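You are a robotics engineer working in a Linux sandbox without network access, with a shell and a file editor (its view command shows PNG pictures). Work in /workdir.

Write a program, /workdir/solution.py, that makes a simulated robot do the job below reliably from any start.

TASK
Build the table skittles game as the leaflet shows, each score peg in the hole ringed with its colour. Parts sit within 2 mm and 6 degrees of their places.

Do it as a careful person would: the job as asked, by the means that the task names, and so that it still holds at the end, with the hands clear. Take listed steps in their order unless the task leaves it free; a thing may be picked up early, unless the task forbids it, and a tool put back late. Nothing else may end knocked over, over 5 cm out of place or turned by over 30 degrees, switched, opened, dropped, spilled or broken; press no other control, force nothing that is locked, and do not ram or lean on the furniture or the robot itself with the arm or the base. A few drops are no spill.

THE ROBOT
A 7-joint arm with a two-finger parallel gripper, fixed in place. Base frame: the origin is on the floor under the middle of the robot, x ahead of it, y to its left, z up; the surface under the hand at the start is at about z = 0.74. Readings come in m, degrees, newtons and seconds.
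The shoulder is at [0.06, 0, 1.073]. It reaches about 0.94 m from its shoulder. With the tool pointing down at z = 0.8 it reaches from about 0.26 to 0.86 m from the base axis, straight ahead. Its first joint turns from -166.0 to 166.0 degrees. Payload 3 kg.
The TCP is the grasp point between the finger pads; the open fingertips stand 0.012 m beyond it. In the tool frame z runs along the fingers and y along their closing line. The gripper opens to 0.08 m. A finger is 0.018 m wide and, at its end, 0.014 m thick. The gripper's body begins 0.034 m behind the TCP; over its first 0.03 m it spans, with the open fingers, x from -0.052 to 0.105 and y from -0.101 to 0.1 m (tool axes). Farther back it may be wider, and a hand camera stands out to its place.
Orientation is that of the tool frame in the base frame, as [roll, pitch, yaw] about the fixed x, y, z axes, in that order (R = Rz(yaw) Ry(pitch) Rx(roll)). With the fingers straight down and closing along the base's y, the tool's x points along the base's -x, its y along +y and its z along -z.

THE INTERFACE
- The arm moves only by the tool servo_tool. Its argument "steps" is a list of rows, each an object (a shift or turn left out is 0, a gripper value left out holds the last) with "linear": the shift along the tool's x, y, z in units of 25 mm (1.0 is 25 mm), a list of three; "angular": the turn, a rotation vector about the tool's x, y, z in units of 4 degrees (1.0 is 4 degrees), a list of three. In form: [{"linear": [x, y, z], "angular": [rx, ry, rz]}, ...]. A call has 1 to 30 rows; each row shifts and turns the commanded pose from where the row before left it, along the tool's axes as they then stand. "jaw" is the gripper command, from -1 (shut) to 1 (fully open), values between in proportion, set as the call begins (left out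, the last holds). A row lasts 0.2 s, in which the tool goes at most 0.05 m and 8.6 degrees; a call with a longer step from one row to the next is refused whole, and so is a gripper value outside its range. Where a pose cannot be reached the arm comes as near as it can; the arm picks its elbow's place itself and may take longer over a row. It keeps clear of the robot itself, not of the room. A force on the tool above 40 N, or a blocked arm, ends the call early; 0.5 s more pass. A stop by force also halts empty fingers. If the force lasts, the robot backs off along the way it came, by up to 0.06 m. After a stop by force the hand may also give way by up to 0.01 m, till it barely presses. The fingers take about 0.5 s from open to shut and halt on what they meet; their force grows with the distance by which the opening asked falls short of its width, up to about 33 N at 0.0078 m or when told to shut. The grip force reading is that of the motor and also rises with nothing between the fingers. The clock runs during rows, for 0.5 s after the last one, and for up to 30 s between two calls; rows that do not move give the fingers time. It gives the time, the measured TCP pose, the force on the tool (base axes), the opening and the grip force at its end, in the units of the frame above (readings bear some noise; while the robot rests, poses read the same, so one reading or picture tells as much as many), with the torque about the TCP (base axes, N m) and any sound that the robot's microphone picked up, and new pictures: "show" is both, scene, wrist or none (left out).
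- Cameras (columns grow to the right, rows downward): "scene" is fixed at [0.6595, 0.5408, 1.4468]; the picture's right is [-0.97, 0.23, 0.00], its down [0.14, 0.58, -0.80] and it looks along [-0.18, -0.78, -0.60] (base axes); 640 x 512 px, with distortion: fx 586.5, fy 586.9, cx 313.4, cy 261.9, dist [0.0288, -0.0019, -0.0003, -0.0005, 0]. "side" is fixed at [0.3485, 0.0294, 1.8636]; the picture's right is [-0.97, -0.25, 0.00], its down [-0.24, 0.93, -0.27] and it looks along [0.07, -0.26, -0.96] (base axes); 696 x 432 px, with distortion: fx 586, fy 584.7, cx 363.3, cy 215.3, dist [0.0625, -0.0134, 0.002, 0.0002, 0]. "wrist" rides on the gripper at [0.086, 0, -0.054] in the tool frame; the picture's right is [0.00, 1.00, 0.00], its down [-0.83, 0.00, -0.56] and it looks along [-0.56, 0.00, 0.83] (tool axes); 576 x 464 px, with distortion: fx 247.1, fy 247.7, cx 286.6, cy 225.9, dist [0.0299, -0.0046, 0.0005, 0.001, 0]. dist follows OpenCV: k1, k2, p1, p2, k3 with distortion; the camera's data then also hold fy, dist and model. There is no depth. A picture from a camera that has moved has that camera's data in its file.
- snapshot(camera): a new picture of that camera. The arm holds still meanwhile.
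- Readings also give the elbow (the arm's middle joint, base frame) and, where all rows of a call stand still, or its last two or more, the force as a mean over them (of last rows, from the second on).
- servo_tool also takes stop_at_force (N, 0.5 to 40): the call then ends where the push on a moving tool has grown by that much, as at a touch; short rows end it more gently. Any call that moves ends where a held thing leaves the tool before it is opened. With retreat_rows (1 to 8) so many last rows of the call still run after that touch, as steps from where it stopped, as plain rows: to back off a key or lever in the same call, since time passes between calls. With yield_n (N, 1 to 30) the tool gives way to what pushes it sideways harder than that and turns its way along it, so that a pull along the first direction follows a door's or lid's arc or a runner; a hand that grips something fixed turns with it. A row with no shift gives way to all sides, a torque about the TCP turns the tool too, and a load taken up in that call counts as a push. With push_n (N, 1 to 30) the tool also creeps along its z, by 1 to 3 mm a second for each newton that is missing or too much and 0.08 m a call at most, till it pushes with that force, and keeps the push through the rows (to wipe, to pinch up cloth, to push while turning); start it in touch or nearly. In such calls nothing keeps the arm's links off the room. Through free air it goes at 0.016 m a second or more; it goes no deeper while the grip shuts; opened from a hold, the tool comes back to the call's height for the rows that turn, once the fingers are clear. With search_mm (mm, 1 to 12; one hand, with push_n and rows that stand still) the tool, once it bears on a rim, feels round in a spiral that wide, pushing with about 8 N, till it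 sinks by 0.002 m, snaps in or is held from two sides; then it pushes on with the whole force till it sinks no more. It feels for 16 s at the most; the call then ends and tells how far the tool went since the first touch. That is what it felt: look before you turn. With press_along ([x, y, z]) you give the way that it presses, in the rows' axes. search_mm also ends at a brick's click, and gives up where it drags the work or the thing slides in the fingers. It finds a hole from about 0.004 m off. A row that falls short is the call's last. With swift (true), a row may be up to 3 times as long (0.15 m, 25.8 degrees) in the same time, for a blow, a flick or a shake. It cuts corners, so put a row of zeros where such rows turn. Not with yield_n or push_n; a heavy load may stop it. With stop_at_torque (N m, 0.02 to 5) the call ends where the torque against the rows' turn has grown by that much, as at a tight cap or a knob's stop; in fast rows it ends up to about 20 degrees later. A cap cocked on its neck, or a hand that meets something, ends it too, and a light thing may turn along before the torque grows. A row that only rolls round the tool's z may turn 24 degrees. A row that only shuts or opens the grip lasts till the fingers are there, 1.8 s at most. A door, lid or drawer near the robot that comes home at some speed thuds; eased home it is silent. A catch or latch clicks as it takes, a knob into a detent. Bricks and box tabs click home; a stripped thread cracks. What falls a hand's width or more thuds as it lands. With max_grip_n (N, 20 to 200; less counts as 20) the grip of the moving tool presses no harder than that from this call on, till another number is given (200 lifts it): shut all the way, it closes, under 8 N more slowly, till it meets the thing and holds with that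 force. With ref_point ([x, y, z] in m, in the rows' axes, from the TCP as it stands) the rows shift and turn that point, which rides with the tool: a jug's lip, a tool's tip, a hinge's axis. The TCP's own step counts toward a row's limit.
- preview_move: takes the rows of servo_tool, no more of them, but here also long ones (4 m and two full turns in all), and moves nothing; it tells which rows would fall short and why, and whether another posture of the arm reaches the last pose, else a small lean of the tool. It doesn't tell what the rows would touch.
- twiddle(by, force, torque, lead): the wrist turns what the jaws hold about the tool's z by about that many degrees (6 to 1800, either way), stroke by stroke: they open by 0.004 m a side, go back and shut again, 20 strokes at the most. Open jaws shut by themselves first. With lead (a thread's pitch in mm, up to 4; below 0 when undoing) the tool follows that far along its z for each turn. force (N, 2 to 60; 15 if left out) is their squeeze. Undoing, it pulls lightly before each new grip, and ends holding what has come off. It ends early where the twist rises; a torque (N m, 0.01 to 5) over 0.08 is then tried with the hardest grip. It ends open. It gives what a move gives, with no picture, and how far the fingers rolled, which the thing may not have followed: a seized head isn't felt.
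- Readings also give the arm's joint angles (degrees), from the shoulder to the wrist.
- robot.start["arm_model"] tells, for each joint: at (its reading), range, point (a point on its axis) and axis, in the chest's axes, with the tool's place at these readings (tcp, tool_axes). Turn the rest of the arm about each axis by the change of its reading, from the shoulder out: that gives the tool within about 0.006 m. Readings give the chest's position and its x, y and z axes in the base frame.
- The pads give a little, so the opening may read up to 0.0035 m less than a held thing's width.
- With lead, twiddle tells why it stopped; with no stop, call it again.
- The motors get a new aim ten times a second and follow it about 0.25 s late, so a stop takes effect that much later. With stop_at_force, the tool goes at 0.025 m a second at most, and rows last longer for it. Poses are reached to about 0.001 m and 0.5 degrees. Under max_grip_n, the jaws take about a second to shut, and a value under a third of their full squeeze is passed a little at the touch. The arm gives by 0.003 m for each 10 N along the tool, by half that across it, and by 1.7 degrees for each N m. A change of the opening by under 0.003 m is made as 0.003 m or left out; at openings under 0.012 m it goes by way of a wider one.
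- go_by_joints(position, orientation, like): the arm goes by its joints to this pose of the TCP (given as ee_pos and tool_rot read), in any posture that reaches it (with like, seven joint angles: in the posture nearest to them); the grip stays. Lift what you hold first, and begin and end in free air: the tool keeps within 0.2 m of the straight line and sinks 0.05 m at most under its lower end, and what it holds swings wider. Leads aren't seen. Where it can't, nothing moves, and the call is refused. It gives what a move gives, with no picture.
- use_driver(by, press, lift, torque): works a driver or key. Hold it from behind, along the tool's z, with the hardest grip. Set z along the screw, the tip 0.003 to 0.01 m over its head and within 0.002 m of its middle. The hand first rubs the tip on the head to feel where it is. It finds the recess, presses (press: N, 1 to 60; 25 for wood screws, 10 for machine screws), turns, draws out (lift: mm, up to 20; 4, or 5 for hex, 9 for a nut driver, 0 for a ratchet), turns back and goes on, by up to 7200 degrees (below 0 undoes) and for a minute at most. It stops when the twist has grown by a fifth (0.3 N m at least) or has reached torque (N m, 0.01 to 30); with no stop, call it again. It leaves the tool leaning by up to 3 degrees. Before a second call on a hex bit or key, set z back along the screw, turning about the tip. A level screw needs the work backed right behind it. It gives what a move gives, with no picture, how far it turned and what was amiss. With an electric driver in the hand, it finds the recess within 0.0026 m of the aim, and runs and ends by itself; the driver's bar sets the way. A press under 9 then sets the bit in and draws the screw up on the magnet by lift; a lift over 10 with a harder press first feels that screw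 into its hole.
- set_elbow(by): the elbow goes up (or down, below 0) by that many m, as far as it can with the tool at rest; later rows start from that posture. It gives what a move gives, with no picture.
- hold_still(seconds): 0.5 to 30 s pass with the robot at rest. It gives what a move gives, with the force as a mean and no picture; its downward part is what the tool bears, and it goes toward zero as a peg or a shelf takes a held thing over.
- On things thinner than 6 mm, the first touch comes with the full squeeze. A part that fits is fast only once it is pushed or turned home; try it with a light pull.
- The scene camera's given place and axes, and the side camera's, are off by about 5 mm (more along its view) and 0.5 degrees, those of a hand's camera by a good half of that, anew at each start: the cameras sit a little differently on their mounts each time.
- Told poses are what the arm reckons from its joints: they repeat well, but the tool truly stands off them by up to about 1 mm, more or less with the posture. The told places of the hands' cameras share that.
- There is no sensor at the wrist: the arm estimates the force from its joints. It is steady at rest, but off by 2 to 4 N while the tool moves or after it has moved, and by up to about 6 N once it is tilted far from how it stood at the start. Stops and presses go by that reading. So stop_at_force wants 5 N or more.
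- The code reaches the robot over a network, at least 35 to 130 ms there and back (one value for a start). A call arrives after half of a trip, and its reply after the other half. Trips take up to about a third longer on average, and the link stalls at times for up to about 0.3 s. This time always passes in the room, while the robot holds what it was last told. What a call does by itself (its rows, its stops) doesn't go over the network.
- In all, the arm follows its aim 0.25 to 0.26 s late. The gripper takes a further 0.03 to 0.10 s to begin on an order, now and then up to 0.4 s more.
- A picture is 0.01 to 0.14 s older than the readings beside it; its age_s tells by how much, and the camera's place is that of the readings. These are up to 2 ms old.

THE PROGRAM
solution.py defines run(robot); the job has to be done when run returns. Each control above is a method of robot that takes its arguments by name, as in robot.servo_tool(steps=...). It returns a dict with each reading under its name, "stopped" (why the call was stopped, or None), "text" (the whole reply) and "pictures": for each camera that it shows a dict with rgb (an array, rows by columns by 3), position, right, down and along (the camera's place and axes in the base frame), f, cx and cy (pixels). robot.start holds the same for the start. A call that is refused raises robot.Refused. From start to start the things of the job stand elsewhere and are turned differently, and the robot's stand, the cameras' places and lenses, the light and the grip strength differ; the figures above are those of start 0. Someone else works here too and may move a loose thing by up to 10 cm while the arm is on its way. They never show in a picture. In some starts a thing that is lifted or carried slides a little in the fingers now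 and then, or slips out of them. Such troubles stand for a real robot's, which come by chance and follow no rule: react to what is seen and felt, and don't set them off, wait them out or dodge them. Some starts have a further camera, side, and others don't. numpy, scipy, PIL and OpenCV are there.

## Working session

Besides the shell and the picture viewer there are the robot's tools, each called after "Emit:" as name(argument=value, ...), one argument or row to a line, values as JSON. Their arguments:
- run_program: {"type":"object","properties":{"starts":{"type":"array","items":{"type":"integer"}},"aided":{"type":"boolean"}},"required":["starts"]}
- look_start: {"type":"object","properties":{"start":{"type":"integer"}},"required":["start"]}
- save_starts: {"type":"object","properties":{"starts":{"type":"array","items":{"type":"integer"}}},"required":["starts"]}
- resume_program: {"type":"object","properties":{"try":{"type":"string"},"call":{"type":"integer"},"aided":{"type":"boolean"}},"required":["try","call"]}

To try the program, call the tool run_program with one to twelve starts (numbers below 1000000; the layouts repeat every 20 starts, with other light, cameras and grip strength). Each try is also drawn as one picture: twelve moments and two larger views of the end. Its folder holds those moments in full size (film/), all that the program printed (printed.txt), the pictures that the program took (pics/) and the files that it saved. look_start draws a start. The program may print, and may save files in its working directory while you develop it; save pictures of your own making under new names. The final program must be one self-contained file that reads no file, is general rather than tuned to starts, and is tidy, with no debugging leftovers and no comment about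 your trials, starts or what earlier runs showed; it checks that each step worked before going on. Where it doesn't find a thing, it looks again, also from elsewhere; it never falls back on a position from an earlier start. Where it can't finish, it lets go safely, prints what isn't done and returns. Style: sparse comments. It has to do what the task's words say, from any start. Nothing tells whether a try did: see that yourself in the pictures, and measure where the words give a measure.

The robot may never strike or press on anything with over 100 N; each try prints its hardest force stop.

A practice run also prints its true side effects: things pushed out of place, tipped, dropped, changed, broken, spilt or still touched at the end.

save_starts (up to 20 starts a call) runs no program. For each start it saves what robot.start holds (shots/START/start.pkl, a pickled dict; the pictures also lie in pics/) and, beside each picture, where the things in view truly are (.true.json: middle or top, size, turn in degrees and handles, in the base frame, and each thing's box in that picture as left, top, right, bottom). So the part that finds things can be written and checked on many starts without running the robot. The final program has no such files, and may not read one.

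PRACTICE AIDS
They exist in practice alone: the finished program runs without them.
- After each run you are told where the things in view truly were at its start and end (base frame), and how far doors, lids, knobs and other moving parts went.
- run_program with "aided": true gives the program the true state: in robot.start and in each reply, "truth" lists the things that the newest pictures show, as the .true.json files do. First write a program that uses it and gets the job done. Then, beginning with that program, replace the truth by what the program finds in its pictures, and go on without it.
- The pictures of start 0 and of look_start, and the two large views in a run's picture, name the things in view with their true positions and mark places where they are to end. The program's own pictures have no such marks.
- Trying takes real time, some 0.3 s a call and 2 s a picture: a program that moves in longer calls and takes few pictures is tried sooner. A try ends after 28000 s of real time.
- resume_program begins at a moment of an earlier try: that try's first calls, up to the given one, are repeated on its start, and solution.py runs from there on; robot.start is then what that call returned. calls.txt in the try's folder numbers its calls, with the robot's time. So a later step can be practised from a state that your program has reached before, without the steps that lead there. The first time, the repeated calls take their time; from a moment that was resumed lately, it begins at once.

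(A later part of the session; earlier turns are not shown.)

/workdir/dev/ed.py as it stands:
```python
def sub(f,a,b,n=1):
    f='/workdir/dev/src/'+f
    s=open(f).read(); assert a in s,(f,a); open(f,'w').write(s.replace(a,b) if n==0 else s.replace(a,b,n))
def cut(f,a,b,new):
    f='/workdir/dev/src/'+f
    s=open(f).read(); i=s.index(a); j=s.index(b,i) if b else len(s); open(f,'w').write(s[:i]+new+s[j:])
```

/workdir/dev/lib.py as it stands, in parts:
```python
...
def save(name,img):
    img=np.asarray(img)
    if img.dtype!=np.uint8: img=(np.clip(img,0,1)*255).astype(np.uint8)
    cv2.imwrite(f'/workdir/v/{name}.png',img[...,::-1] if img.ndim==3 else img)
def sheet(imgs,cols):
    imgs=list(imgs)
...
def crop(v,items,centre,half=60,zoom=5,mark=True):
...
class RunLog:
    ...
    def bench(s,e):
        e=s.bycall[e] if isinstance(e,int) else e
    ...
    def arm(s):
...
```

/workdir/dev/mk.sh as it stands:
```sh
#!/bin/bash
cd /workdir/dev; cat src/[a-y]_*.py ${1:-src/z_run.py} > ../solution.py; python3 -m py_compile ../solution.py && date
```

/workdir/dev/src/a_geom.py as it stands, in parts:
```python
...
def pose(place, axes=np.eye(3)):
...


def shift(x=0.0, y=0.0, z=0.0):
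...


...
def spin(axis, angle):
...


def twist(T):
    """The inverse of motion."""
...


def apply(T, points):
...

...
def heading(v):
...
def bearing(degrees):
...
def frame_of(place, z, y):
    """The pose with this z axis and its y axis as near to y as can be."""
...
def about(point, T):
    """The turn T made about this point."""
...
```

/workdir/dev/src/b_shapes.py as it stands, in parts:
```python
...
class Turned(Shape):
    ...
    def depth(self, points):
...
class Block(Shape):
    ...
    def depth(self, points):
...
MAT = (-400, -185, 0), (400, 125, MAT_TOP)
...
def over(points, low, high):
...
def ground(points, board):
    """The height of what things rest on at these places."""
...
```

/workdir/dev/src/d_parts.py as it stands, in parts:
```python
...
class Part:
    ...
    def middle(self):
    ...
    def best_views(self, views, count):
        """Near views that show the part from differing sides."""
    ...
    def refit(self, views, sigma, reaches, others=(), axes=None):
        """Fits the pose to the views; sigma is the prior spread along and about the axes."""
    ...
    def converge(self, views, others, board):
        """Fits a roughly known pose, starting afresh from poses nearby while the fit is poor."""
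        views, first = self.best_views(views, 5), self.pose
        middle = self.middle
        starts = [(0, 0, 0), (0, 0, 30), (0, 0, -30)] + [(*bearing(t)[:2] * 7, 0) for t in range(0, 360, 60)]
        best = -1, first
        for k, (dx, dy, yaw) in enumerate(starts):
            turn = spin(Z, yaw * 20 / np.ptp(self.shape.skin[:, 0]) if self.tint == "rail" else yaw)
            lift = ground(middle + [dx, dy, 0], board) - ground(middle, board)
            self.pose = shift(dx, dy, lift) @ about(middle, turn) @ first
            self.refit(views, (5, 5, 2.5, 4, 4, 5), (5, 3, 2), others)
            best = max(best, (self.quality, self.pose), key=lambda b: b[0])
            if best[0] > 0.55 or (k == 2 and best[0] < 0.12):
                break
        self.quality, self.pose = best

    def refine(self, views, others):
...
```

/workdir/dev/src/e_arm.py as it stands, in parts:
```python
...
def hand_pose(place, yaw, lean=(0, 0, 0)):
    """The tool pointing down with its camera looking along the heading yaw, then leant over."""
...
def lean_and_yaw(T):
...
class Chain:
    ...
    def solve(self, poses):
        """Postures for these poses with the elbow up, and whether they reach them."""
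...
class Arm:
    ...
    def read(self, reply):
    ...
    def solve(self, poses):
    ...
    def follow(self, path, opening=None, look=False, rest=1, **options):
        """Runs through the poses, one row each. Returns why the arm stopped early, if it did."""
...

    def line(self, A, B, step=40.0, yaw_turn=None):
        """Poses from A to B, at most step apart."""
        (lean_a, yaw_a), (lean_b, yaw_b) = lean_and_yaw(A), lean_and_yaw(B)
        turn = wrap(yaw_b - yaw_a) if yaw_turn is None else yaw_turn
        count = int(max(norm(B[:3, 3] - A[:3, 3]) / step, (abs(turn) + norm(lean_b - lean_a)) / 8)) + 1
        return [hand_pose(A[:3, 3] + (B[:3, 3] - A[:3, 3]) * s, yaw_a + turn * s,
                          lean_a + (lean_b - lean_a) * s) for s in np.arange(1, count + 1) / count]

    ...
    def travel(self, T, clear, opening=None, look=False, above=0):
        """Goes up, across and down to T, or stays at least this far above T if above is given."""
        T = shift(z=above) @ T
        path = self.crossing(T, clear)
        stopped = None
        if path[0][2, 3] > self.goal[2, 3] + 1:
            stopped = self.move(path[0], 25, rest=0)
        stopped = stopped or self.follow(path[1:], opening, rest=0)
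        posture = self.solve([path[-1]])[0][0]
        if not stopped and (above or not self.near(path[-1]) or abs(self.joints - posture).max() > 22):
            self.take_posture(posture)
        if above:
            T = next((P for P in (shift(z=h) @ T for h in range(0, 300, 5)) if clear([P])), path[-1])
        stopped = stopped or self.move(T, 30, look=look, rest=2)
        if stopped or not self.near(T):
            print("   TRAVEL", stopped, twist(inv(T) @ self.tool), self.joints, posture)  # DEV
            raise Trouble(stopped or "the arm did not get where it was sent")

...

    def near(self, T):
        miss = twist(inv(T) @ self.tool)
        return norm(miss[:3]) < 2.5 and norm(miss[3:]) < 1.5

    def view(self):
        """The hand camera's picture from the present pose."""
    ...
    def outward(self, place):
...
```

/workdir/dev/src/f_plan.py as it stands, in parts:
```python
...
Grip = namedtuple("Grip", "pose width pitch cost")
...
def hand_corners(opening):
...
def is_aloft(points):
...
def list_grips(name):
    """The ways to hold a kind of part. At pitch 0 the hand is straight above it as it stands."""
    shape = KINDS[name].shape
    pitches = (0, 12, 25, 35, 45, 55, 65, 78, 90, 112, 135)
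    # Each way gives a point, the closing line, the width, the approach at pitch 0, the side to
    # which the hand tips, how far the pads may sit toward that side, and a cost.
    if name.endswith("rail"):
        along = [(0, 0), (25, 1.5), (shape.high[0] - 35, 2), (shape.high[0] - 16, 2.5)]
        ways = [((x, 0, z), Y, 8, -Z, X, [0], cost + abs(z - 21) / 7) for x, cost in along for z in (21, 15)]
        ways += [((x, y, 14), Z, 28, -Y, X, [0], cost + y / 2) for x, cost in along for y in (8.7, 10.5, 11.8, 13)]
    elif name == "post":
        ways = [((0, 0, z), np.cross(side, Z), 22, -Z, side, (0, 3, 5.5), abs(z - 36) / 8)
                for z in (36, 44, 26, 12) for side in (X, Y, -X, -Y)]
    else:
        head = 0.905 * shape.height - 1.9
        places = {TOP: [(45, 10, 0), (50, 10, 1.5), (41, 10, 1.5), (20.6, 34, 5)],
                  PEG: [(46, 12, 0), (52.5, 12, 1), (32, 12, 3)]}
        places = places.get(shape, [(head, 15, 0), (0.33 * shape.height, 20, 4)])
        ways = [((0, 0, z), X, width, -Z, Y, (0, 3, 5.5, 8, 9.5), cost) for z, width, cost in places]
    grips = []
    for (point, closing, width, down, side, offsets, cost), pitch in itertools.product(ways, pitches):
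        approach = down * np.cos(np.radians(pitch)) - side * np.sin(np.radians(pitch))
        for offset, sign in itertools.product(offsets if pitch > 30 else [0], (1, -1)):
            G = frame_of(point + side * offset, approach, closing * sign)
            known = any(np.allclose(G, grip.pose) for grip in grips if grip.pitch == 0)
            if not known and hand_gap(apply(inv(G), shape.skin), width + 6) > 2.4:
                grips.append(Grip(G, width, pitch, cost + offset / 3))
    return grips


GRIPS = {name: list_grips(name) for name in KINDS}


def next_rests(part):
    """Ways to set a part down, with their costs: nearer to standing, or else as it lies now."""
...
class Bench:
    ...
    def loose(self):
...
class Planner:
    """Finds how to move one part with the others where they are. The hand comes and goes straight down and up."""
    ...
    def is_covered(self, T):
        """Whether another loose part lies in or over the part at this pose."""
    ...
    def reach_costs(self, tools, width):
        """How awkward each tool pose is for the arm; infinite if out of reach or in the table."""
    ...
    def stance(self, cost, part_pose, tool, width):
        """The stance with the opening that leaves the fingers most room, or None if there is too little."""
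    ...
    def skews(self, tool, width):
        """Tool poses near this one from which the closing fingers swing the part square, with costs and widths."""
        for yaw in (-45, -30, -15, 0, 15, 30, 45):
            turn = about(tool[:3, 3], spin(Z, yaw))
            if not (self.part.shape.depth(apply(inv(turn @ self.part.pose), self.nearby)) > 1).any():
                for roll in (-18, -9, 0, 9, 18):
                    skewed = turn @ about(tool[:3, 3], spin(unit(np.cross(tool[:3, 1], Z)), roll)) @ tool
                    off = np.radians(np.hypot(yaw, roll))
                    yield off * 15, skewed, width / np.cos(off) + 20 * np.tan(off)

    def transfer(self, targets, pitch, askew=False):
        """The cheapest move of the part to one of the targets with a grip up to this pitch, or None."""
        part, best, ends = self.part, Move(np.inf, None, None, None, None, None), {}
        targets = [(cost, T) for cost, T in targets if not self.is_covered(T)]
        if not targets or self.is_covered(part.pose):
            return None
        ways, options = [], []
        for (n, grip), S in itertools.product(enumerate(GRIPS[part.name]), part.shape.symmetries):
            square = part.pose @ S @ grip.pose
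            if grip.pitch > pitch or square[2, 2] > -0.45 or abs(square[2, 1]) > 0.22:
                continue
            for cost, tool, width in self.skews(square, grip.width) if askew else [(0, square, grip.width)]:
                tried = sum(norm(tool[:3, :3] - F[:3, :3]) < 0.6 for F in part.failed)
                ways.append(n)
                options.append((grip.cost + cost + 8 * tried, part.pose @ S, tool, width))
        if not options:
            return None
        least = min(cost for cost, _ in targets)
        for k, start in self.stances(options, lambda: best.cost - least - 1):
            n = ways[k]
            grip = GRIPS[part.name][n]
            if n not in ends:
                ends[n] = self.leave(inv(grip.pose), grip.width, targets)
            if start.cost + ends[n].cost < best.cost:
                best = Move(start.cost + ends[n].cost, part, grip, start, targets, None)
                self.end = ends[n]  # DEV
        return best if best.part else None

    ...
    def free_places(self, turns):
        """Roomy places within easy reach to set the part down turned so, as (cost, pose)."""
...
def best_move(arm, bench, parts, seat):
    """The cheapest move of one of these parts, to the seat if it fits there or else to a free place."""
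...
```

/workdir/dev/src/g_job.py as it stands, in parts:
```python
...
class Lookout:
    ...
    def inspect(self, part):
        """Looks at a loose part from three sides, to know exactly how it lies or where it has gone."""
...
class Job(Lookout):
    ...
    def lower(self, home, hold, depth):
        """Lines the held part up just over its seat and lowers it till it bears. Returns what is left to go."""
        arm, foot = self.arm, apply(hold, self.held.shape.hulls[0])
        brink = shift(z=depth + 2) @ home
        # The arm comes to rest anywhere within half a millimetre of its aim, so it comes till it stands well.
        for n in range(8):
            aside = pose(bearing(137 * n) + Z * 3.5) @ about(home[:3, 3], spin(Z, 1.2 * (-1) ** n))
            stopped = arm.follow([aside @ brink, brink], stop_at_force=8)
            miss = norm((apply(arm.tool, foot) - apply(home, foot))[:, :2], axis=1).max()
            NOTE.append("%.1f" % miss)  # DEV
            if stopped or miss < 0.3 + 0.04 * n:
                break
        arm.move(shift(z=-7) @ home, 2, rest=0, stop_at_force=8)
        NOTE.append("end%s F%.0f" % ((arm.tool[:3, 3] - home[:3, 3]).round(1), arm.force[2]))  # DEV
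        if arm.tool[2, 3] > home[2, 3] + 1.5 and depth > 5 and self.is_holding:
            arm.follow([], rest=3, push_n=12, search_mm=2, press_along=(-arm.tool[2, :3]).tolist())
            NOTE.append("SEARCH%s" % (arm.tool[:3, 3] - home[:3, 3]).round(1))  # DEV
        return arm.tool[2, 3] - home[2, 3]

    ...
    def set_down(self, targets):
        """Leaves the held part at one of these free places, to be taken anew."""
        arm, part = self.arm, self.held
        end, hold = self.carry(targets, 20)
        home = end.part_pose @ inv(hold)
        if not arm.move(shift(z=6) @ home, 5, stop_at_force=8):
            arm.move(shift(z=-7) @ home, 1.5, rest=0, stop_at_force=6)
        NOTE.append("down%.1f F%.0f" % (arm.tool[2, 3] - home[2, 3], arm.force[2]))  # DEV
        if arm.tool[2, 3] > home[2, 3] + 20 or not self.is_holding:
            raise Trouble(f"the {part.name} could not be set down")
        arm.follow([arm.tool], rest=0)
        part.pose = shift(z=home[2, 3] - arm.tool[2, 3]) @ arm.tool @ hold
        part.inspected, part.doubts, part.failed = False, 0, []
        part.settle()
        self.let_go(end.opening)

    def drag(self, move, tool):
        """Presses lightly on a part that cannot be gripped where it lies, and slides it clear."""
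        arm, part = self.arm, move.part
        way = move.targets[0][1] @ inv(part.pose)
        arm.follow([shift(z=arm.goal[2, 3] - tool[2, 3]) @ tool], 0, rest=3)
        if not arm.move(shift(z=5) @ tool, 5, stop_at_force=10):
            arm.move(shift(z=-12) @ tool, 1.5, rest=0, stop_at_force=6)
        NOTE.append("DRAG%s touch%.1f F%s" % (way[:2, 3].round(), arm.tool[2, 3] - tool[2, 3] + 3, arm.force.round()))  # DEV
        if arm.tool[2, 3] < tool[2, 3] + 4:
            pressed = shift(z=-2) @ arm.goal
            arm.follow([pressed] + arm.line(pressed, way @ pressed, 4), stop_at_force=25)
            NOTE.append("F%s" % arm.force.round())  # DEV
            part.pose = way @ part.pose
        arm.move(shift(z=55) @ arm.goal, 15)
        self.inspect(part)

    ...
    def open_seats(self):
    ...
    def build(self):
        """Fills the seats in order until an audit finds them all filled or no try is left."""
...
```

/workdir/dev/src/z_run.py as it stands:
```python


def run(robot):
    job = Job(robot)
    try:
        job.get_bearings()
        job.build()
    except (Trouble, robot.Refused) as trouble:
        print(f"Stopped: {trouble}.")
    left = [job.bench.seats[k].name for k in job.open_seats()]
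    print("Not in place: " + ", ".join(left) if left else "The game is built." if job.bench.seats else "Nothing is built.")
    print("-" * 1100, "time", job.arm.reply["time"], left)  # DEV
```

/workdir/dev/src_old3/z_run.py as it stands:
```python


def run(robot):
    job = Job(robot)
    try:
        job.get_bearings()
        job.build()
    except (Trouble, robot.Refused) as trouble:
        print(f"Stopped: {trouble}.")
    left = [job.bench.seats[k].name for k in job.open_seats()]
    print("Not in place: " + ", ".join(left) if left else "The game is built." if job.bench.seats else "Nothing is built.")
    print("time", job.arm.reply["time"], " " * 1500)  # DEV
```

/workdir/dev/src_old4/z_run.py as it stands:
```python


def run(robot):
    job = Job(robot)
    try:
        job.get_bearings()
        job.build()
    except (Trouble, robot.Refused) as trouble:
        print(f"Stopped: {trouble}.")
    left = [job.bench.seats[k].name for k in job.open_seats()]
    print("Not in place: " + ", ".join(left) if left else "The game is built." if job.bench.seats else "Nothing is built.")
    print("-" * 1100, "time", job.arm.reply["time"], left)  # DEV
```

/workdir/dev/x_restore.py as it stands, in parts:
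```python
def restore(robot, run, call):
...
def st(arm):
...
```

Emit:
resume_program(
  try="025_start29",
  call=204,
)

```text
start 29: the program crashed; ended at 524 s after 31 calls; force stops 0; side effects: none; picture: runs/026_start29/film.png
truly, at the start (base frame, m): skittle table middle [0.343, 0.484, 0.758], turned -45.0 degrees; corner post middle [0.094, 0.757, 0.773], turned 22.0 degrees; corner post middle [0.089, 0.846, 0.751], turned -146.0 degrees; corner post middle [0.161, 0.653, 0.773], turned -51.0 degrees; corner post middle [0.259, 0.71, 0.773], turned -83.0 degrees; long rail middle [0.046, 0.569, 0.766], turned -45.0 degrees; short rail middle [0.08, 0.653, 0.766], turned 134.0 degrees; long rail middle [0.076, 0.599, 0.766], turned -45.0 degrees; short rail middle [0.026, 0.755, 0.744], turned -137.0 degrees; small skittle middle [0.498, 0.174, 0.78], turned 102.0 degrees; small skittle middle [0.351, 0.226, 0.78], turned 92.0 degrees; small skittle middle [0.541, 0.315, 0.78], turned 77.0 degrees; small skittle middle [0.595, 0.261, 0.78], turned -71.0 degrees; king skittle middle [0.303, 0.272, 0.786], turned -156.0 degrees; small skittle middle [0.625, 0.223, 0.78], turned 126.0 degrees; small skittle middle [0.585, 0.185, 0.78], turned 115.0 degrees
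truly, at the end (base frame, m): skittle table middle [0.343, 0.484, 0.758], turned -45.0 degrees; corner post middle [0.212, 0.502, 0.781], turned -45.0 degrees; corner post middle [0.051, 0.886, 0.751], turned -144.0 degrees; corner post middle [0.326, 0.615, 0.781], turned -135.0 degrees; corner post middle [0.474, 0.467, 0.781], turned 135.0 degrees; long rail middle [0.046, 0.569, 0.766], turned -45.0 degrees; short rail middle [0.08, 0.653, 0.766], turned 134.0 degrees; long rail middle [0.076, 0.599, 0.766], turned -45.0 degrees; short rail middle [0.026, 0.755, 0.744], turned -137.0 degrees; small skittle middle [0.498, 0.174, 0.78], turned 102.0 degrees; small skittle middle [0.351, 0.226, 0.78], turned 92.0 degrees; small skittle middle [0.541, 0.315, 0.78], turned 77.0 degrees; small skittle middle [0.595, 0.261, 0.78], turned -71.0 degrees; king skittle middle [0.303, 0.272, 0.786], turned -155.0 degrees; small skittle middle [0.625, 0.223, 0.78], turned 126.0 degrees; small skittle middle [0.585, 0.185, 0.78], turned 115.0 degrees
[-488.72   76.14   11.  ] way [ -7.81 -44.32   0.  ] lean (array([24.6, 24.9,  0. ]), np.float64(168.4009092818806))
[-481.7   72.6   47.9] F[-1.8  1.1  2.4] w0.0 
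[-482.3   73.2   40.2] F[-0.8 -0.1  2. ] w0.0 stopped in row 10: the force on the tool changed by as much 
[-481.9   73.2   40.1] F[-1.2 -0.6  4.4] w0.0 
[-486.    50.2   32.9] F[-1.3  0.4  1.5] w0.0 
[-490.4   28.1   23.6] F[-0.1 -0.6  2.4] w0.0 
   inspect post [-489.   77.   11.] t90.0 q0.79 moved 1.7 sure 0.22
[-488.94   77.48   11.  ]
[-488.94   77.48   11.  ] way [ -4.34 -24.62   0.  ] lean (array([24.62, 24.88,  0.  ]), np.float64(169.1883038732796))
[-481.1   74.2   48.7] F[-1.6  0.2  1.4] w0.0 
[-481.7   74.4   40.5] F[0.2 0.5 2.5] w0.0 stopped in row 9: the force on the tool changed by as much a
[-482.4   74.8   40.3] F[ 1.7 -0.9  8.1] w0.0 
[-483.8   62.6   37.7] F[ 2.  -0.1 10. ] w0.0 
[-485.8   50.    33.5] F[1.3 0.  7.3] w0.0 
   TRAVEL None [ 0.62  0.21  2.61 -0.25  0.23 -0.28] [101.5  63.2 -14.5  55.1   7.7  50.7  26.7] [93.54 61.27  0.   55.48 -8.67 51.23 33.36]
Traceback (most recent call last):
  File "solution.py", line 1945, in run
    job.inspect(part)
    ~~~~~~~~~~~^^^^^^
  File "solution.py", line 1616, in inspect
    views = self.look([(middle, self.arm.outward(middle) + yaw, 38, 190) for yaw in (-65, 55, 175)])
  File "solution.py", line 1528, in look
    arm.travel(T, self.clear, None if self.held else 80, look=True)
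    ~~~~~~~~~~^^^^^^^^^^^^^^^^^^^^^^^^^^^^^^^^^^^^^^^^^^^^^^^^^^^^^
  File "solution.py", line 1114, in travel
    raise Trouble(stopped or "the arm did not get where it was sent")
<run_path>.Trouble: the arm did not get where it was sent
```

```bash
cd /workdir && cat dev/t_why.py; cat > /tmp/w.py <<'E'
exec(open('/workdir/dev/lib.py').read())
R=RunLog('025_start29');arm=R.arm();b=R.bench(204)
p=[p for p in b.loose() if p.name=='post'][0]
print(arm.shoulder,p.middle,norm((p.middle-arm.shoulder)[:2]),arm.outward(p.middle),heading(p.pose[:3,2]))
print(arm.chain.low,arm.chain.high)
o=arm.outward(p.middle)
for lean in (0,20,30,35,40,45,50,55,60):
    rs=np.arange(760,930,2.)
    Ts=[hand_pose(arm.shoulder*[1,1,0]+bearing(o)*r+Z*15,o+180,bearing(o-90)*lean) for r in rs]
    q,ok=arm.solve(Ts);k=np.flatnonzero(ok)
    print(lean,Ts[0][:3,2]@bearing(o),rs[k.max()] if len(k) else None,q[k.max()] if len(k) else None)
E
python3 /tmp/w.py
```

```text
import sys
src=open('/workdir/dev/t_plan.py').read().split("if __name__")[0];exec(src)
def plot(arm,b,name='a',extra=()):
    im=np.full((640,1300,3),255,np.uint8);P=lambda p:np.round(np.c_[p[:,0]+650,330-p[:,1]]).astype(np.int32)
    for T,lo,hi in b.fixtures()+[(np.eye(4),*MAT),(np.eye(4),*TABLE)]: cv2.polylines(im,[cv2.convexHull(P(apply(T,corners(lo,hi))))],True,(120,120,120))
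    for p in b.parts: cv2.fillPoly(im,[cv2.convexHull(P(p.skin))],(200,100,0) if p.tilt>1 else (0,0,200))
    for r in (300,500,700,800): cv2.circle(im,tuple(map(int,P(arm.shoulder[None])[0])),r,(0,200,0))
    return im
def why(arm,b,p):
    pl=Planner(arm,b,p);print(p.name,p.middle,p.pose[:3,:3].round(2).tolist(),'covered',pl.is_covered(p.pose),'dist',norm((p.middle-arm.shoulder)[:2]))
    ways=[(g,p.pose@S) for g in GRIPS[p.name] for S in p.shape.symmetries]
    tools=np.array([T@g.pose for g,T in ways]);c=pl.reach_costs(tools,ways[0][0].width)
    lean=np.degrees(np.arccos(np.clip(-tools[:,2,2],-1,1)))
    print('options',len(c),'lean ok',((lean<62)&(abs(tools[:,2,1])<.22)).sum(),'finite',np.isfinite(c).sum())
    rows=[]
    for k in np.flatnonzero(np.isfinite(c)):
        st=pl.stance(c[k],ways[k][1],tools[k],ways[k][0].width)
        if st: rows.append((st.cost,ways[k][0].pitch,ways[k][0].pose[:3,3].round(),lean[k].round(),st.opening))
    for r in sorted(rows,key=lambda r:r[0])[:6]: print('  ',r)
    print('  stances',len(rows))
if __name__=='__main__':
    ims=[]
    for n,pos in ((1,(-429,35)),(15,(-439,119)),(19,(-448,65))):
        arm,b=world(n);ims.append(plot(arm,b)[:, :800]);p=min(b.parts,key=lambda p:norm(p.middle[:2]-pos));print(n,arm.shoulder);why(arm,b,p)
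    save('a',cv2.resize(sheet(ims,2),None,fx=.8,fy=.8,interpolation=cv2.INTER_AREA))
[ 142.18 -542.79  333.37] [-488.72   76.14   11.  ] 883.7984855522424 135.5483774318206 168.4009092818806
[-159.  -94. -159.   29. -159.  -27. -195.] [159.  94. 159. 169. 159. 174. 105.]
0 0.0 798.0 [  90.57   81.6     0.     31.59   -0.01   66.77 -179.99]
20 0.3420201433256687 856.0 [  90.57   86.43    0.     29.04   -0.01   44.48 -179.99]
30 0.49999999999999994 874.0 [  90.57   86.33    0.     33.66   -0.01   29.97 -179.99]
35 0.573576436351046 880.0 [  90.57   86.88    0.     35.14   -0.02   22.95 -179.99]
40 0.6427876096865391 886.0 [  90.57   90.6     0.     30.86   -0.02   18.5  -179.98]
45 0.7071067811865475 888.0 [  90.57   91.62    0.     31.74   -0.03   11.59 -179.98]
50 0.766044443118978 888.0 [  90.57   93.44    0.     31.29   -0.04    5.23 -179.97]
55 0.8191520442889918 884.0 [  90.55   93.01    0.     35.13   -0.15   -3.18 -179.86]
60 0.8660254037844387 878.0 [  90.58   93.76    0.     36.9     0.09  -10.69 -180.08]
```

```bash
cd /workdir && cat > /tmp/w.py <<'E'
exec(open('/workdir/dev/lib.py').read())
R=RunLog('025_start29');arm=R.arm();b=R.bench(204)
p=[p for p in b.loose() if p.name=='post'][0]
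pl=Planner(arm,b,p)
opts=[]
for g in GRIPS['post']:
    sq=p.pose@g.pose
    if sq[2,2]>-0.45 or abs(sq[2,1])>0.22: continue
    for c,tool,w in pl.skews(sq,g.width): opts.append((g,c,tool,w))
print(len(opts),sorted({(g.pitch) for g,*_ in opts}))
T=np.array([o[2] for o in opts]);q,ok=arm.solve(T);print('ik',ok.sum())
c=pl.reach_costs(T,22);print('finite',np.isfinite(c).sum())
for k in np.flatnonzero(ok)[:40]:
    g,cc,tool,w=opts[k];print(g.pitch,g.pose[:3,3],'skew %.0f'%np.degrees(cc/15),q[k].round(),c[k].round(1),is_aloft(apply(tool,hand_corners(w+6))),pl.stance(0,p.pose,tool,w) is not None)
E
python3 /tmp/w.py
```

```text
6300 [35, 45, 55, 65, 78, 90, 112, 135]
ik 128
finite 0
135 [ 0.  0. 26.] skew 45 [ 90.  92.   0.  30. -30.  16.  37.] inf False False
135 [ 0.  0. 26.] skew 46 [ 90.  91.   0.  34. -12.   9.  26.] inf False False
135 [ 0.  0. 26.] skew 48 [92. 92.  0. 33. 20.  8.  2.] inf False False
135 [ 0.  0. 26.] skew 31 [ 90.  91.   0.  33. -20.  11.  10.] inf False False
135 [ 0.  0. 26.] skew 30 [ 91.  90.   0.  34.   9.  10. -11.] inf False False
135 [ 0.  0. 26.] skew 31 [ 92.  92.   0.  30.  31.  15. -25.] inf False False
135 [ 0.  0. 26.] skew 23 [ 91.  91.   0.  35.   3.   6. -28.] inf False False
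135 [ 0.  0. 26.] skew 17 [ 92.  91.   0.  32.  26.  13. -44.] inf False False
135 [ 0.  0. 26.] skew 48 [  92.   92.    0.   33.   20.    8. -178.] inf False False
135 [ 0.  0. 26.] skew 46 [  90.   91.    0.   34.  -12.    9. -154.] inf False False
135 [ 0.  0. 26.] skew 45 [  90.   92.    0.   29.  -30.   16. -143.] inf False False
135 [ 0.  0. 26.] skew 30 [  91.   90.    0.   34.    9.   10. -191.] inf False False
135 [ 0.  0. 26.] skew 31 [  90.   91.    0.   33.  -20.   11. -170.] inf False False
135 [ 0.  3. 26.] skew 45 [ 90.  90.   0.  32. -32.  15.  39.] inf False False
135 [ 0.  3. 26.] skew 46 [ 90.  89.   0.  36. -12.   9.  26.] inf False False
135 [ 0.  3. 26.] skew 48 [92. 90.  0. 35. 21.  7.  1.] inf False False
135 [ 0.  3. 26.] skew 35 [ 89.  91.   0.  31. -42.  14.  25.] inf False False
135 [ 0.  3. 26.] skew 31 [ 89.  90.   0.  35. -21.  10.  11.] inf False False
135 [ 0.  3. 26.] skew 30 [ 91.  89.   0.  36.   9.  10. -11.] inf False False
135 [ 0.  3. 26.] skew 31 [ 92.  90.   0.  33.  33.  14. -27.] inf False False
135 [ 0.  3. 26.] skew 23 [ 91.  90.   0.  37.   3.   5. -28.] inf False False
135 [ 0.  3. 26.] skew 17 [ 92.  90.   0.  34.  27.  12. -45.] inf False False
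135 [ 0.  3. 26.] skew 18 [ 92.  91.   0.  31.  43.  16. -76.] inf False False
135 [ 0.  3. 26.] skew 48 [  92.   90.    0.   35.   21.    7. -179.] inf False False
135 [ 0.  3. 26.] skew 46 [  90.   89.    0.   36.  -12.    9. -154.] inf False False
135 [ 0.  3. 26.] skew 45 [  90.   90.    0.   32.  -32.   15. -141.] inf False False
135 [ 0.  3. 26.] skew 30 [  91.   89.    0.   36.    9.   10. -191.] inf False False
135 [ 0.  3. 26.] skew 31 [  89.   90.    0.   35.  -21.   10. -169.] inf False False
135 [ 0.  3. 26.] skew 35 [  89.   91.    0.   31.  -42.   14. -155.] inf False False
135 [ 0.   5.5 26. ] skew 45 [ 89.  89.   0.  34. -33.  15.  40.] inf False False
135 [ 0.   5.5 26. ] skew 46 [ 90.  88.   0.  38. -13.   8.  27.] inf False False
135 [ 0.   5.5 26. ] skew 48 [92. 89.  0. 37. 22.  7.  0.] inf False False
135 [ 0.   5.5 26. ] skew 35 [ 89.  90.   0.  33. -43.  14.  26.] inf False False
135 [ 0.   5.5 26. ] skew 31 [ 89.  89.   0.  37. -21.  10.  12.] inf False False
135 [ 0.   5.5 26. ] skew 30 [ 91.  88.   0.  38.  10.   9. -11.] inf False False
135 [ 0.   5.5 26. ] skew 31 [ 92.  89.   0.  34.  33.  13. -27.] inf False False
135 [ 0.   5.5 26. ] skew 35 [ 91.  90.   0.  30.  48.  19. -35.] inf False False
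135 [ 0.   5.5 26. ] skew 23 [ 91.  89.   0.  38.   3.   5. -28.] inf False False
135 [ 0.   5.5 26. ] skew 17 [ 92.  89.   0.  36.  28.  11. -46.] inf False False
135 [ 0.   5.5 26. ] skew 15 [ 91.  90.   0.  31.  39.  19. -50.] inf False False
```

```bash
cd /workdir && cat >> /tmp/w.py <<'E'
print('---')
for k in np.flatnonzero(ok):
    g,cc,tool,w=opts[k];P=apply(tool,hand_corners(w+6));h=P[:,2]-over(P,*MAT)*9
    if h.min()>-3: print(g.pitch,g.pose[:3,3],'skew %.0f'%np.degrees(cc/15),q[k].round(),c[k],h.min().round(1),h.argmin()//8,tool[:3,3],tool[2,:3])
E
python3 /tmp/w.py | sed -n '/---/,$p'
```

```text
---
135 [ 0.  3. 26.] skew 45 [  90.   90.    0.   32.  -32.   15. -141.] inf -0.6 3 [-490.68   76.54   14.  ] [ 0.71  0.   -0.71]
135 [ 0.  3. 26.] skew 30 [  91.   89.    0.   36.    9.   10. -191.] inf -0.6 3 [-490.68   76.54   14.  ] [ 0.71  0.   -0.71]
135 [ 0.   5.5 26. ] skew 45 [  89.   89.    0.   34.  -33.   15. -140.] inf 1.9 3 [-490.68   76.54   16.5 ] [ 0.71  0.   -0.71]
135 [ 0.   5.5 26. ] skew 30 [  91.   88.    0.   38.   10.    9. -191.] inf 1.9 3 [-490.68   76.54   16.5 ] [ 0.71  0.   -0.71]
135 [ 0.  3. 12.] skew 45 [  88.   83.    0.   45.  -42.   10. -131.] inf -0.6 3 [-476.96   73.73   14.  ] [ 0.71  0.   -0.71]
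135 [ 0.   5.5 12. ] skew 45 [  88.   82.    0.   46.  -42.   10. -131.] inf 1.9 3 [-476.96   73.73   16.5 ] [ 0.71  0.   -0.71]
```

```bash
cd /workdir && cat >> /tmp/w.py <<'E'
print('+++')
for k in range(len(opts)):
    g,cc,tool,w=opts[k];P=apply(tool,hand_corners(w+6));h=P[:,2]-over(P,*MAT)*9
    if h.min()>0.6 and g.pitch==135 and g.pose[2,3]<30 and g.pose[1,3]>5:
        q,ok=arm.solve([tool,shift(z=160-tool[2,3])@tool,shift(z=110-tool[2,3])@tool])
        print(g.pose[:3,3],'skew %.0f'%np.degrees(cc/15),ok,q[0].round(),q[1].round(),pl.reach_costs(tool[None].copy(),22))
E
python3 /tmp/w.py | sed -n '/+++/,$p'
```

```text
+++
[ 0.   5.5 26. ] skew 45 [ True  True  True] [  89.   89.    0.   34.  -33.   15. -140.] [  89.   63.    0.   61.  -34.   14. -139.] [inf]
[ 0.   5.5 26. ] skew 30 [ True  True  True] [  91.   88.    0.   38.   10.    9. -191.] [  91.   63.    0.   63.   10.    9. -191.] [inf]
[ 0.   5.5 26. ] skew 15 [False False False] [  91.   92.    0.   29.   37.   20. -215.] [  91.   63.    0.   59.   41.   18. -215.] [inf]
[ 0.   5.5 26. ] skew 0 [False False False] [  89.   94.    0.   26.   43.   31. -215.] [  89.   65.    0.   52.   48.   32. -215.] [inf]
[ 0.   5.5 26. ] skew 15 [False  True False] [ 85. 102.   0.   9.  44.  56. 107.] [ 86.  75.   0.  34.  47.  51. 103.] [inf]
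[ 0.   5.5 26. ] skew 30 [False False False] [ 82. 103.   0.   9.  44.  84. 106.] [83. 75.  0. 29. 47. 66. 93.] [inf]
[ 0.   5.5 26. ] skew 45 [False False False] [ 75. 105.   0.   9.  83. 134. 113.] [81. 97.  0.  9. 45. 95. 98.] [inf]
[ 0.   5.5 12. ] skew 45 [ True  True  True] [  88.   82.    0.   46.  -42.   10. -131.] [  88.   60.    0.   66.  -37.   12. -137.] [inf]
[ 0.   5.5 12. ] skew 30 [False False False] [  92.   82.    0.   49.   18.    4. -199.] [  91.   60.    0.   69.   14.    7. -195.] [inf]
[ 0.   5.5 12. ] skew 15 [False False False] [  92.   82.    0.   44.   50.   15. -215.] [  91.   60.    0.   64.   45.   17. -215.] [inf]
[ 0.   5.5 12. ] skew 0 [False False False] [  89.   85.    0.   36.   53.   30. -215.] [  89.   62.    0.   58.   52.   31. -215.] [inf]
[ 0.   5.5 12. ] skew 15 [False  True  True] [ 85.  97.   0.  14.  48.  50. 101.] [85. 67.  0. 47. 50. 47. 98.] [inf]
[ 0.   5.5 12. ] skew 30 [False False False] [ 82. 102.   0.   9.  43.  77. 104.] [83. 81.  0. 21. 46. 68. 95.] [inf]
[ 0.   5.5 12. ] skew 45 [False False False] [ 75. 105.   0.   9.  75. 132. 112.] [80. 95.  0.  9. 44. 92. 95.] [inf]
```

```bash
cd /workdir && python3 - <<'E'
exec(open('dev/ed.py').read())
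sub('e_arm.py','''        if stopped or not self.near(T):
''','''        if stopped or not self.near(T, 3):
''')
sub('e_arm.py','''    def near(self, T):
        miss = twist(inv(T) @ self.tool)
''','''    def near(self, T, slack=1):
        miss = twist(inv(T) @ self.tool) / slack
''')
E
cat > dev/x_drag.py <<'E'
exec(open('/workdir/dev/x_restore.py').read())
def run(robot):
    job = restore(robot, '025_start29', 204); arm, bench = job.arm, job.bench
    get = lambda: min([p for p in bench.loose() if p.name == 'short rail'], key=lambda p: p.middle[0])
    for push in (6, 12):
        part = get()
        move = Planner(arm, bench, part).drag(); tool = move.start.tool
        way = move.targets[0][1] @ inv(part.pose); print(part.middle, 'way', way[:3, 3], 'lean', lean_and_yaw(tool))
        arm.travel(tool, job.clear, 0, above=45)
        arm.move(shift(z=5) @ tool, 5, stop_at_force=10); print(st(arm))
        arm.move(shift(z=-12) @ tool, 1.5, rest=0, stop_at_force=6); print(st(arm))
        down = (-arm.tool[2, :3]).tolist()
        arm.follow([], rest=4, push_n=push, press_along=down); print(st(arm))
        for k in range(2):
            arm.follow(arm.line(arm.goal, pose(way[:3, 3] / 2) @ arm.goal, 3), push_n=push, press_along=down, look=True); print(st(arm)); arm.view()
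        arm.move(shift(z=55) @ arm.goal, 15)
        job.inspect(part)
        print(get().middle)
E
dev/mk.sh x_drag.py
```

```text
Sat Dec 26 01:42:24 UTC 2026
```

Emit:
resume_program(
  try="025_start29",
  call=204,
)

```text
start 29: the program ran to its end; ended at 542 s after 36 calls; force stops 0; side effects: none; picture: runs/027_start29/film.png
truly, at the start (base frame, m): skittle table middle [0.343, 0.484, 0.758], turned -45.0 degrees; corner post middle [0.094, 0.757, 0.773], turned 22.0 degrees; corner post middle [0.089, 0.846, 0.751], turned -146.0 degrees; corner post middle [0.161, 0.653, 0.773], turned -51.0 degrees; corner post middle [0.259, 0.71, 0.773], turned -83.0 degrees; long rail middle [0.046, 0.569, 0.766], turned -45.0 degrees; short rail middle [0.08, 0.653, 0.766], turned 134.0 degrees; long rail middle [0.076, 0.599, 0.766], turned -45.0 degrees; short rail middle [0.026, 0.755, 0.744], turned -137.0 degrees; small skittle middle [0.498, 0.174, 0.78], turned 102.0 degrees; small skittle middle [0.351, 0.226, 0.78], turned 92.0 degrees; small skittle middle [0.541, 0.315, 0.78], turned 77.0 degrees; small skittle middle [0.595, 0.261, 0.78], turned -71.0 degrees; king skittle middle [0.303, 0.272, 0.786], turned -156.0 degrees; small skittle middle [0.625, 0.223, 0.78], turned 126.0 degrees; small skittle middle [0.585, 0.185, 0.78], turned 115.0 degrees
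truly, at the end (base frame, m): skittle table middle [0.343, 0.484, 0.758], turned -45.0 degrees; corner post middle [0.212, 0.502, 0.781], turned -45.0 degrees; corner post middle [0.051, 0.884, 0.751], turned -146.0 degrees; corner post middle [0.326, 0.615, 0.781], turned -135.0 degrees; corner post middle [0.474, 0.467, 0.781], turned 135.0 degrees; long rail middle [0.046, 0.569, 0.766], turned -45.0 degrees; short rail middle [0.08, 0.653, 0.766], turned 134.0 degrees; long rail middle [0.076, 0.599, 0.766], turned -45.0 degrees; short rail middle [-0.041, 0.765, 0.744], turned -136.0 degrees; small skittle middle [0.498, 0.174, 0.78], turned 102.0 degrees; small skittle middle [0.351, 0.226, 0.78], turned 92.0 degrees; small skittle middle [0.541, 0.315, 0.78], turned 77.0 degrees; small skittle middle [0.595, 0.261, 0.78], turned -71.0 degrees; king skittle middle [0.303, 0.272, 0.786], turned -155.0 degrees; small skittle middle [0.625, 0.223, 0.78], turned 126.0 degrees; small skittle middle [0.585, 0.185, 0.78], turned 115.0 degrees
[-415.77  -32.35    4.  ] way [-65.78 -23.94   0.  ] lean (array([0., 0., 0.]), np.float64(178.36124966744666))
[-413.8  -32.9   27.3] F[-1.   1.1  0.7] w0.0 
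[-414.4  -32.2   20.3] F[-1.1  0.1  0.1] w0.0 stopped in row 9: the force on the tool changed by as much a
[-414.4  -32.1   20.3] F[-0.2 -1.   5.6] w0.0 
[-445.9  -43.3   20.1] F[5.  2.8 7.3] w0.0 
[-479.7  -57.2   20.1] F[0.9 3.  4.2] w0.0 
   lost short rail [-415.77  -32.35    4.  ] 0.0011310709511823359
   found [('short rail', array([-473.,  -54.,    4.]), 90, np.float64(0.82))] {}
[-472.65  -53.84    4.  ]
[-472.65  -53.84    4.  ] way [  4.34 -24.62   0.  ] lean (array([0., 0., 0.]), np.float64(178.76859785610716))
[-474.2  -53.9   27.8] F[ 0.5  0.6 -0.8] w0.0 
[-474.5  -53.4   20.2] F[ 1.2  0.6 -0.6] w0.0 stopped in row 9: the force on the tool changed by as much a
[-475.4  -52.9   20.2] F[ 4.4 -1.2 10.2] w0.0 
[-473.5  -62.2   20. ] F[ 0.8  6.2 12.5] w0.0 
[-471.8  -74.9   20. ] F[ 0.1  6.8 11.9] w0.0 
   posture [ 3. -2. 10.  0.  0. -0.] [112.  55. -17.  68.  12.  58.  63.] [100.  53.   0.  68.  -4.  58.  71.] [100.  53.   1.  68.  -5.  57.  71.]
   inspect short rail [-469.  -57.    4.] t90.0 q0.56 moved 5.1 sure 0.00
[-469.36  -57.31    4.  ]
```

```bash
cd /workdir && python3 - <<'E'
exec(open('dev/ed.py').read())
sub('f_plan.py','''    pitches = (0, 12, 25, 35, 45, 55, 65, 78, 90, 112, 135)''','''    pitches = (0, 12, 25, 35, 45, 55, 65, 78, 90, 112, 124, 135)''')
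sub('f_plan.py','''                grips.append(Grip(G, width, pitch, cost + offset / 3))
''','''                grips.append(Grip(G, width, pitch, cost + offset / 3))
    # A short part that lies along a wall can still be taken end to end.
    if shape.height < 75 and not name.endswith("rail"):
        grips += [Grip(spin(Z, turn) @ frame_of((rise, 0, shape.height / 2), -X, Z * sign), shape.height, 180, 12)
                  for turn in range(0, 1 if shape.round else 360, 15) for rise in (4, 8) for sign in (1, -1)]
''')
sub('f_plan.py','''    if shape.height < 75 and not name.endswith("rail"):''','''    if not name.endswith("rail"):''')
sub('g_job.py','''            pressed = shift(z=-2) @ arm.goal
            arm.follow([pressed] + arm.line(pressed, way @ pressed, 4), stop_at_force=25)
''','''            arm.follow([arm.goal] * 4 + arm.line(arm.goal, way @ arm.goal, 3), **arm.pressing(6))
''')
sub('g_job.py','''push_n=12, search_mm=2, press_along=(-arm.tool[2, :3]).tolist())''','''search_mm=2, **arm.pressing(12))''')
sub('e_arm.py','''    def line(self, A, B''','''    def pressing(self, force):
        """The options that make a call press straight down."""
        return {"push_n": force, "press_along": (-self.tool[2, :3]).tolist()}

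    def line(self, A, B''')
sub('g_job.py','''        part.inspected, part.doubts, part.failed = False, 0, []
''','''        part.inspected, part.quality, part.doubts, part.failed = False, 0, 0, []
''')
E
cat > dev/t_stuck.py <<'E'
exec(open('/workdir/dev/lib.py').read())
def desc(st): 
    l,y=lean_and_yaw(st.tool);return 'L%d o%d c%.0f'%(norm(l),st.opening,st.cost)
for r in sys.argv[1:]:
    r,_,c=r.partition(':');R=RunLog(r);arm=R.arm();b=R.bench(int(c)) if c else R.bench(R.log[-1])
    for k,seat in enumerate(b.seats):
        if any(p.seat==k for p in b.parts): continue
        mine=[p for p in b.loose() if p.name==seat.name];t=time.time()
        m=best_move(arm,b,mine,seat)
        print(r,k,seat.name,[(p.middle.round(),round(p.tilt)) for p in mine],m and ('p%d'%m.grip.pitch,m.grip.pose[:3,3].round(),desc(m.start),desc(best_move.end),round(m.cost)),'%.0fs'%(time.time()-t))
        break
E
python3 dev/t_stuck.py 025_start29:204 017_start36 017_start32 017_start29 017_start35
```

```text
025_start29 3 post [(array([-489.,   76.,   11.]), 90)] ('p124', array([ 0.,  6., 12.]), 'L33 o50 c17', 'L34 o36 c14', 31) 9s
017_start36 3 post [(array([-153.,    7.,   20.]), 90)] ('p180', array([ 7.,  4., 24.]), 'L29 o62 c14', 'L29 o62 c12', 25) 8s
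017_start32 7 short rail [(array([-269.,  -15.,   25.]), 61)] None 10s
017_start29 7 short rail [(array([-416.,  -32.,    4.]), 90)] None 12s
017_start35 3 post [(array([-227.,   97.,   33.]), 180)] ('p135', array([ 6.,  0., 12.]), 'L44 o36 c8', 'L45 o36 c15', 23) 3s
```

```bash
cd /workdir && python3 - <<'E'
exec(open('/workdir/dev/lib.py').read())
R=RunLog('017_start32')
b=R.bench(R.log[-1]);p=[p for p in b.loose() if p.name=='short rail'][0];print(p.pose,p.middle)
c=[e for e in R.log if e['who'][1]=='inspect' and norm((inv(e['frame'])@e['reached'])[:2,3]-p.middle[:2])<120][-3:]
ims=[crop(R.view(e),[(p.shape,p.pose)],p.middle,130,2,k==0) for k,e in enumerate(c)]
save('a',sheet(ims,3))
E
```

```text
[[   1.     -0.02    0.   -269.4 ]
 [  -0.01   -0.48   -0.88   -2.52]
 [   0.02    0.88   -0.48   31.71]
 [   0.      0.      0.      1.  ]] [-269.39  -14.79   24.96]
```

View /workdir/v/a.png

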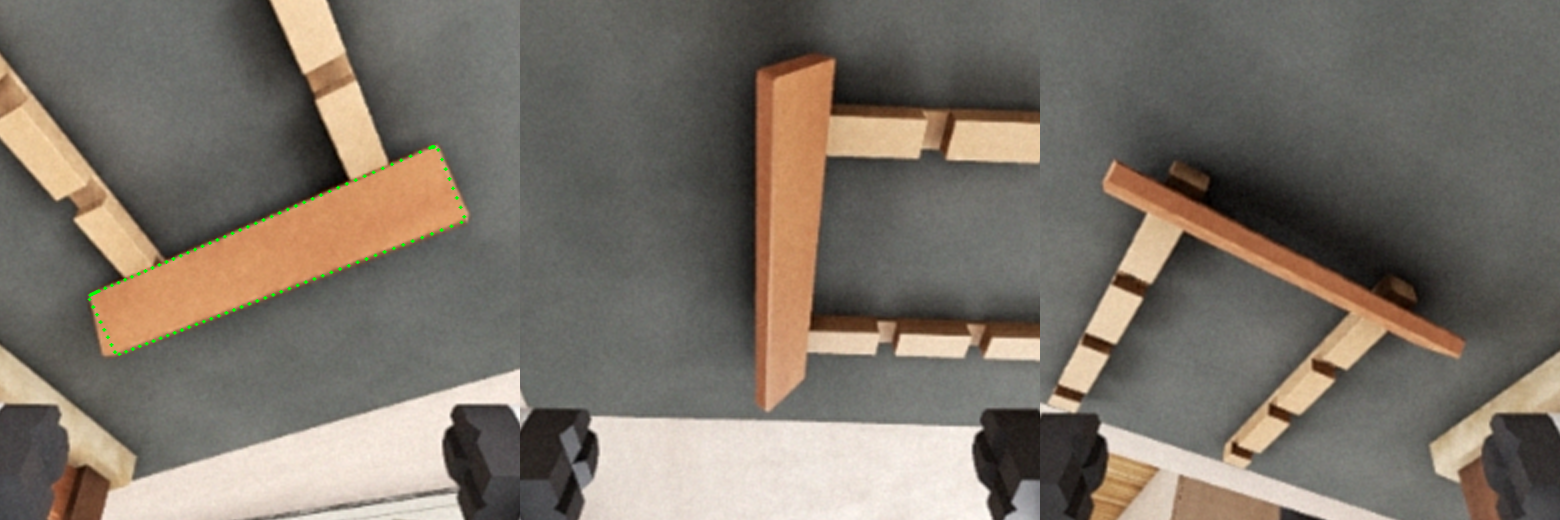

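```bash
cd /workdir && cat > /tmp/w.py <<'E'
exec(open('/workdir/dev/lib.py').read())
R=RunLog('017_start32')
b=R.bench(R.log[-1]);p=[p for p in b.loose() if p.name=='short rail'][0]
c=[e for e in R.log if e['who'][1]=='inspect' and norm((inv(e['frame'])@e['reached'])[:2,3]-p.middle[:2])<120][-3:]
vs=[R.view(e) for e in c]
for r in (0,15,-15,30,-30,45,-45):
    q=Part(p.name,p.pose@about(p.shape.middle,spin(X,r)))
    q.refit(vs,(5, 5, 2.5, 4, 4, 5), (5, 3, 2),b.parts[:0]);q1=q.quality
    q.refit(vs,(3,3,2,4,4,4),(3,2,1.5));print(r,q.tilt,q1,q.quality,q.middle)
for s in (4,10,20):
    q=Part(p.name,p.pose)
    q.refit(vs,(5, 5, 2.5, s, s, 5), (5, 3, 2),b.parts[:0]);q1=q.quality
    q.refit(vs,(3,3,2,4,4,4),(3,2,1.5));print('s',s,q.tilt,q1,q.quality,q.middle)
E
python3 /tmp/w.py; grep -n "short rail" runs/017_start32/printed.txt | tail -12 | cut -c1-200
```

```text
0 57.90542879110985 0.45795807251609 0.45219391899971184 [-270.06  -15.4    25.38]
15 41.19738101996471 0.7005618323409933 0.6906276650196734 [-269.97  -17.54   28.8 ]
-15 60.78140172753353 0.44815002771215895 0.45171856210912453 [-270.    -15.1    24.87]
30 40.925159452044234 0.5596403740259712 0.6891595267156372 [-269.94  -17.52   28.81]
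-30 79.93154871586442 0.3258035728072869 0.34454908189281586 [-269.76  -13.62   23.47]
45 18.107881391413375 0.45903014480794985 0.4566631550555304 [-268.88  -15.19   24.72]
-45 85.1794906045282 0.3545713030001695 0.3256921391281261 [-269.63  -13.28   23.13]
s 4 57.90542879110985 0.45795807251609 0.45219391899971184 [-270.06  -15.4    25.38]
s 10 53.10618469898113 0.4636250589045638 0.4660446233498797 [-270.12  -15.93   26.46]
s 20 52.49246327636254 0.4689313982687166 0.4717534501514495 [-270.02  -15.98   26.59]
39:Trouble: no short rail can be taken.
43:   inspect short rail [-270.  -16.   26.] t53.1 q0.47 moved 3.2 sure 0.00
44:   shifted short rail [-269.82  -15.9    26.49] [-269.81  -17.54   28.88] 5.874225278228285 0.709165573089578
45:Trouble: no short rail can be taken.
49:   inspect short rail [-269.  -17.   29.] t39.6 q0.63 moved 1.2 sure 0.00
50:Trouble: no short rail can be taken.
54:   inspect short rail [-269.  -17.   29.] t40.6 q0.70 moved 0.7 sure 0.00
55:Trouble: no short rail can be taken.
59:   inspect short rail [-270.  -18.   29.] t41.1 q0.69 moved 0.8 sure 0.00
60:Trouble: no short rail can be taken.
82:   shifted short rail [-269.96  -17.54   28.8 ] [-269.39  -14.79   24.96] 11.306160230288615 0.4543795210605727
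93:Not in place: short rail
```

```bash
cd /workdir && python3 - <<'E'
exec(open('dev/ed.py').read())
cut('d_parts.py','''        views, first = self.best_views(views, 5), self.pose
''','''            self.refit(views, (5, 5, 2.5, 4, 4, 5)''','''        views, first, middle = self.best_views(views, 5), self.pose, self.middle
        yaw = 4 if self.tint == "rail" else 30
        starts = [about(middle, spin(Z, turn)) @ first for turn in (0, yaw, -yaw)]
        if self.tint == "rail":
            starts += [first @ about(self.shape.middle, spin(X, roll)) for roll in (25, -25)]
        for step in (bearing(t) * 7 for t in range(0, 360, 60)):
            starts.append(pose(step + Z * (ground(middle + step, board) - ground(middle, board))) @ first)
        best = -1, first
        for k, self.pose in enumerate(starts):
''')
sub('f_plan.py','''                for roll in (-18, -9, 0, 9, 18):''','''                for roll in range(-27, 28, 9):''')
sub('f_plan.py','''abs(square[2, 1]) > 0.22:''','''abs(square[2, 1]) > (0.75 if askew else 0.22):''')
E
cat > /tmp/w.py <<'E'
exec(open('/workdir/dev/lib.py').read())
def desc(st): 
    l,y=lean_and_yaw(st.tool);return 'L%d o%d c%.0f roll%.0f'%(norm(l),st.opening,st.cost,np.degrees(np.arcsin(st.tool[2,1])))
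R=RunLog('017_start32');arm=R.arm()
b=R.bench(R.log[-1]);p=[p for p in b.loose() if p.name=='short rail'][0]
c=[e for e in R.log if e['who'][1]=='inspect' and norm((inv(e['frame'])@e['reached'])[:2,3]-p.middle[:2])<120][-3:]
vs=[R.view(e) for e in c]
p.converge(vs,b.parts,b.board);p.refine(vs,b.parts);print(p.tilt,p.quality)
t=time.time();m=best_move(arm,b,[p],b.seats[7])
print(m and ('p%d'%m.grip.pitch,m.grip.width,m.grip.pose[:3,3].round(),desc(m.start),desc(best_move.end),round(m.cost)),time.time()-t)
E
python3 /tmp/w.py; python3 dev/t_stuck.py 017_start32 017_start29
```

```text
41.047138913258955 0.6907738569207585
None 2.3987820148468018
017_start32 7 short rail [(array([-269.,  -15.,   25.]), 61)] None 11s
017_start29 7 short rail [(array([-416.,  -32.,    4.]), 90)] None 13s
```

```bash
cd /workdir && cat >> /tmp/w.py <<'E'
pl=Planner(arm,b,p);print('covered',pl.is_covered(p.pose),[(e,len(pl.free_places(t))) for e,t in next_rests(p)])
print((p.shape.depth(apply(inv(p.pose),pl.nearby))>1).sum(), p.shape.depth(apply(inv(p.pose),pl.nearby)).max())
E
python3 /tmp/w.py
```

```text
41.047138913258955 0.6907738569207585
None 2.246652126312256
covered False [(22, 36)]
7 2.366554295775611
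```

```bash
cd /workdir && python3 - <<'E'
exec(open('dev/ed.py').read())
cut('f_plan.py','''        for yaw in (-45, -30, -15, 0, 15, 30, 45):
''','''                for roll in range''','''        for yaw in (-45, -30, -15, 0, 15, 30, 45):
            turn = about(tool[:3, 3], spin(Z, yaw))
            if not yaw or not (self.part.shape.depth(apply(inv(turn @ self.part.pose), self.nearby)) > 1).any():
''')
E
python3 /tmp/w.py;python3 dev/t_stuck.py 017_start32
```

```text
41.047138913258955 0.6907738569207585
('p0', 8, array([ 0.,  0., 21.]), 'L14 o33 c8 roll14', 'L0 o22 c4 roll0', 12) 2.370587110519409
covered False [(22, 36)]
7 2.366554295775611
017_start32 7 short rail [(array([-269.,  -15.,   25.]), 61)] ('p35', array([ 0.,  9., 14.]), 'L37 o49 c12', 'L54 o42 c14', 26) 12s
```

```bash
cd /workdir && cat > dev/x_resume.py <<'E'
exec(open('/workdir/dev/x_restore.py').read())
def run(robot):
    r, c, last = open('/workdir/dev/resume.txt').read().split()
    job = restore(robot, r, int(c))
    job.open_seats = lambda f=job.open_seats: [k for k in f() if k <= int(last)]
    job.build()
    print("-" * 1100, "time", job.arm.reply["time"], job.open_seats())
E
echo "025_start29 204 7" > dev/resume.txt; dev/mk.sh x_resume.py
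```

```text
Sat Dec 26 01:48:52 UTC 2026
```

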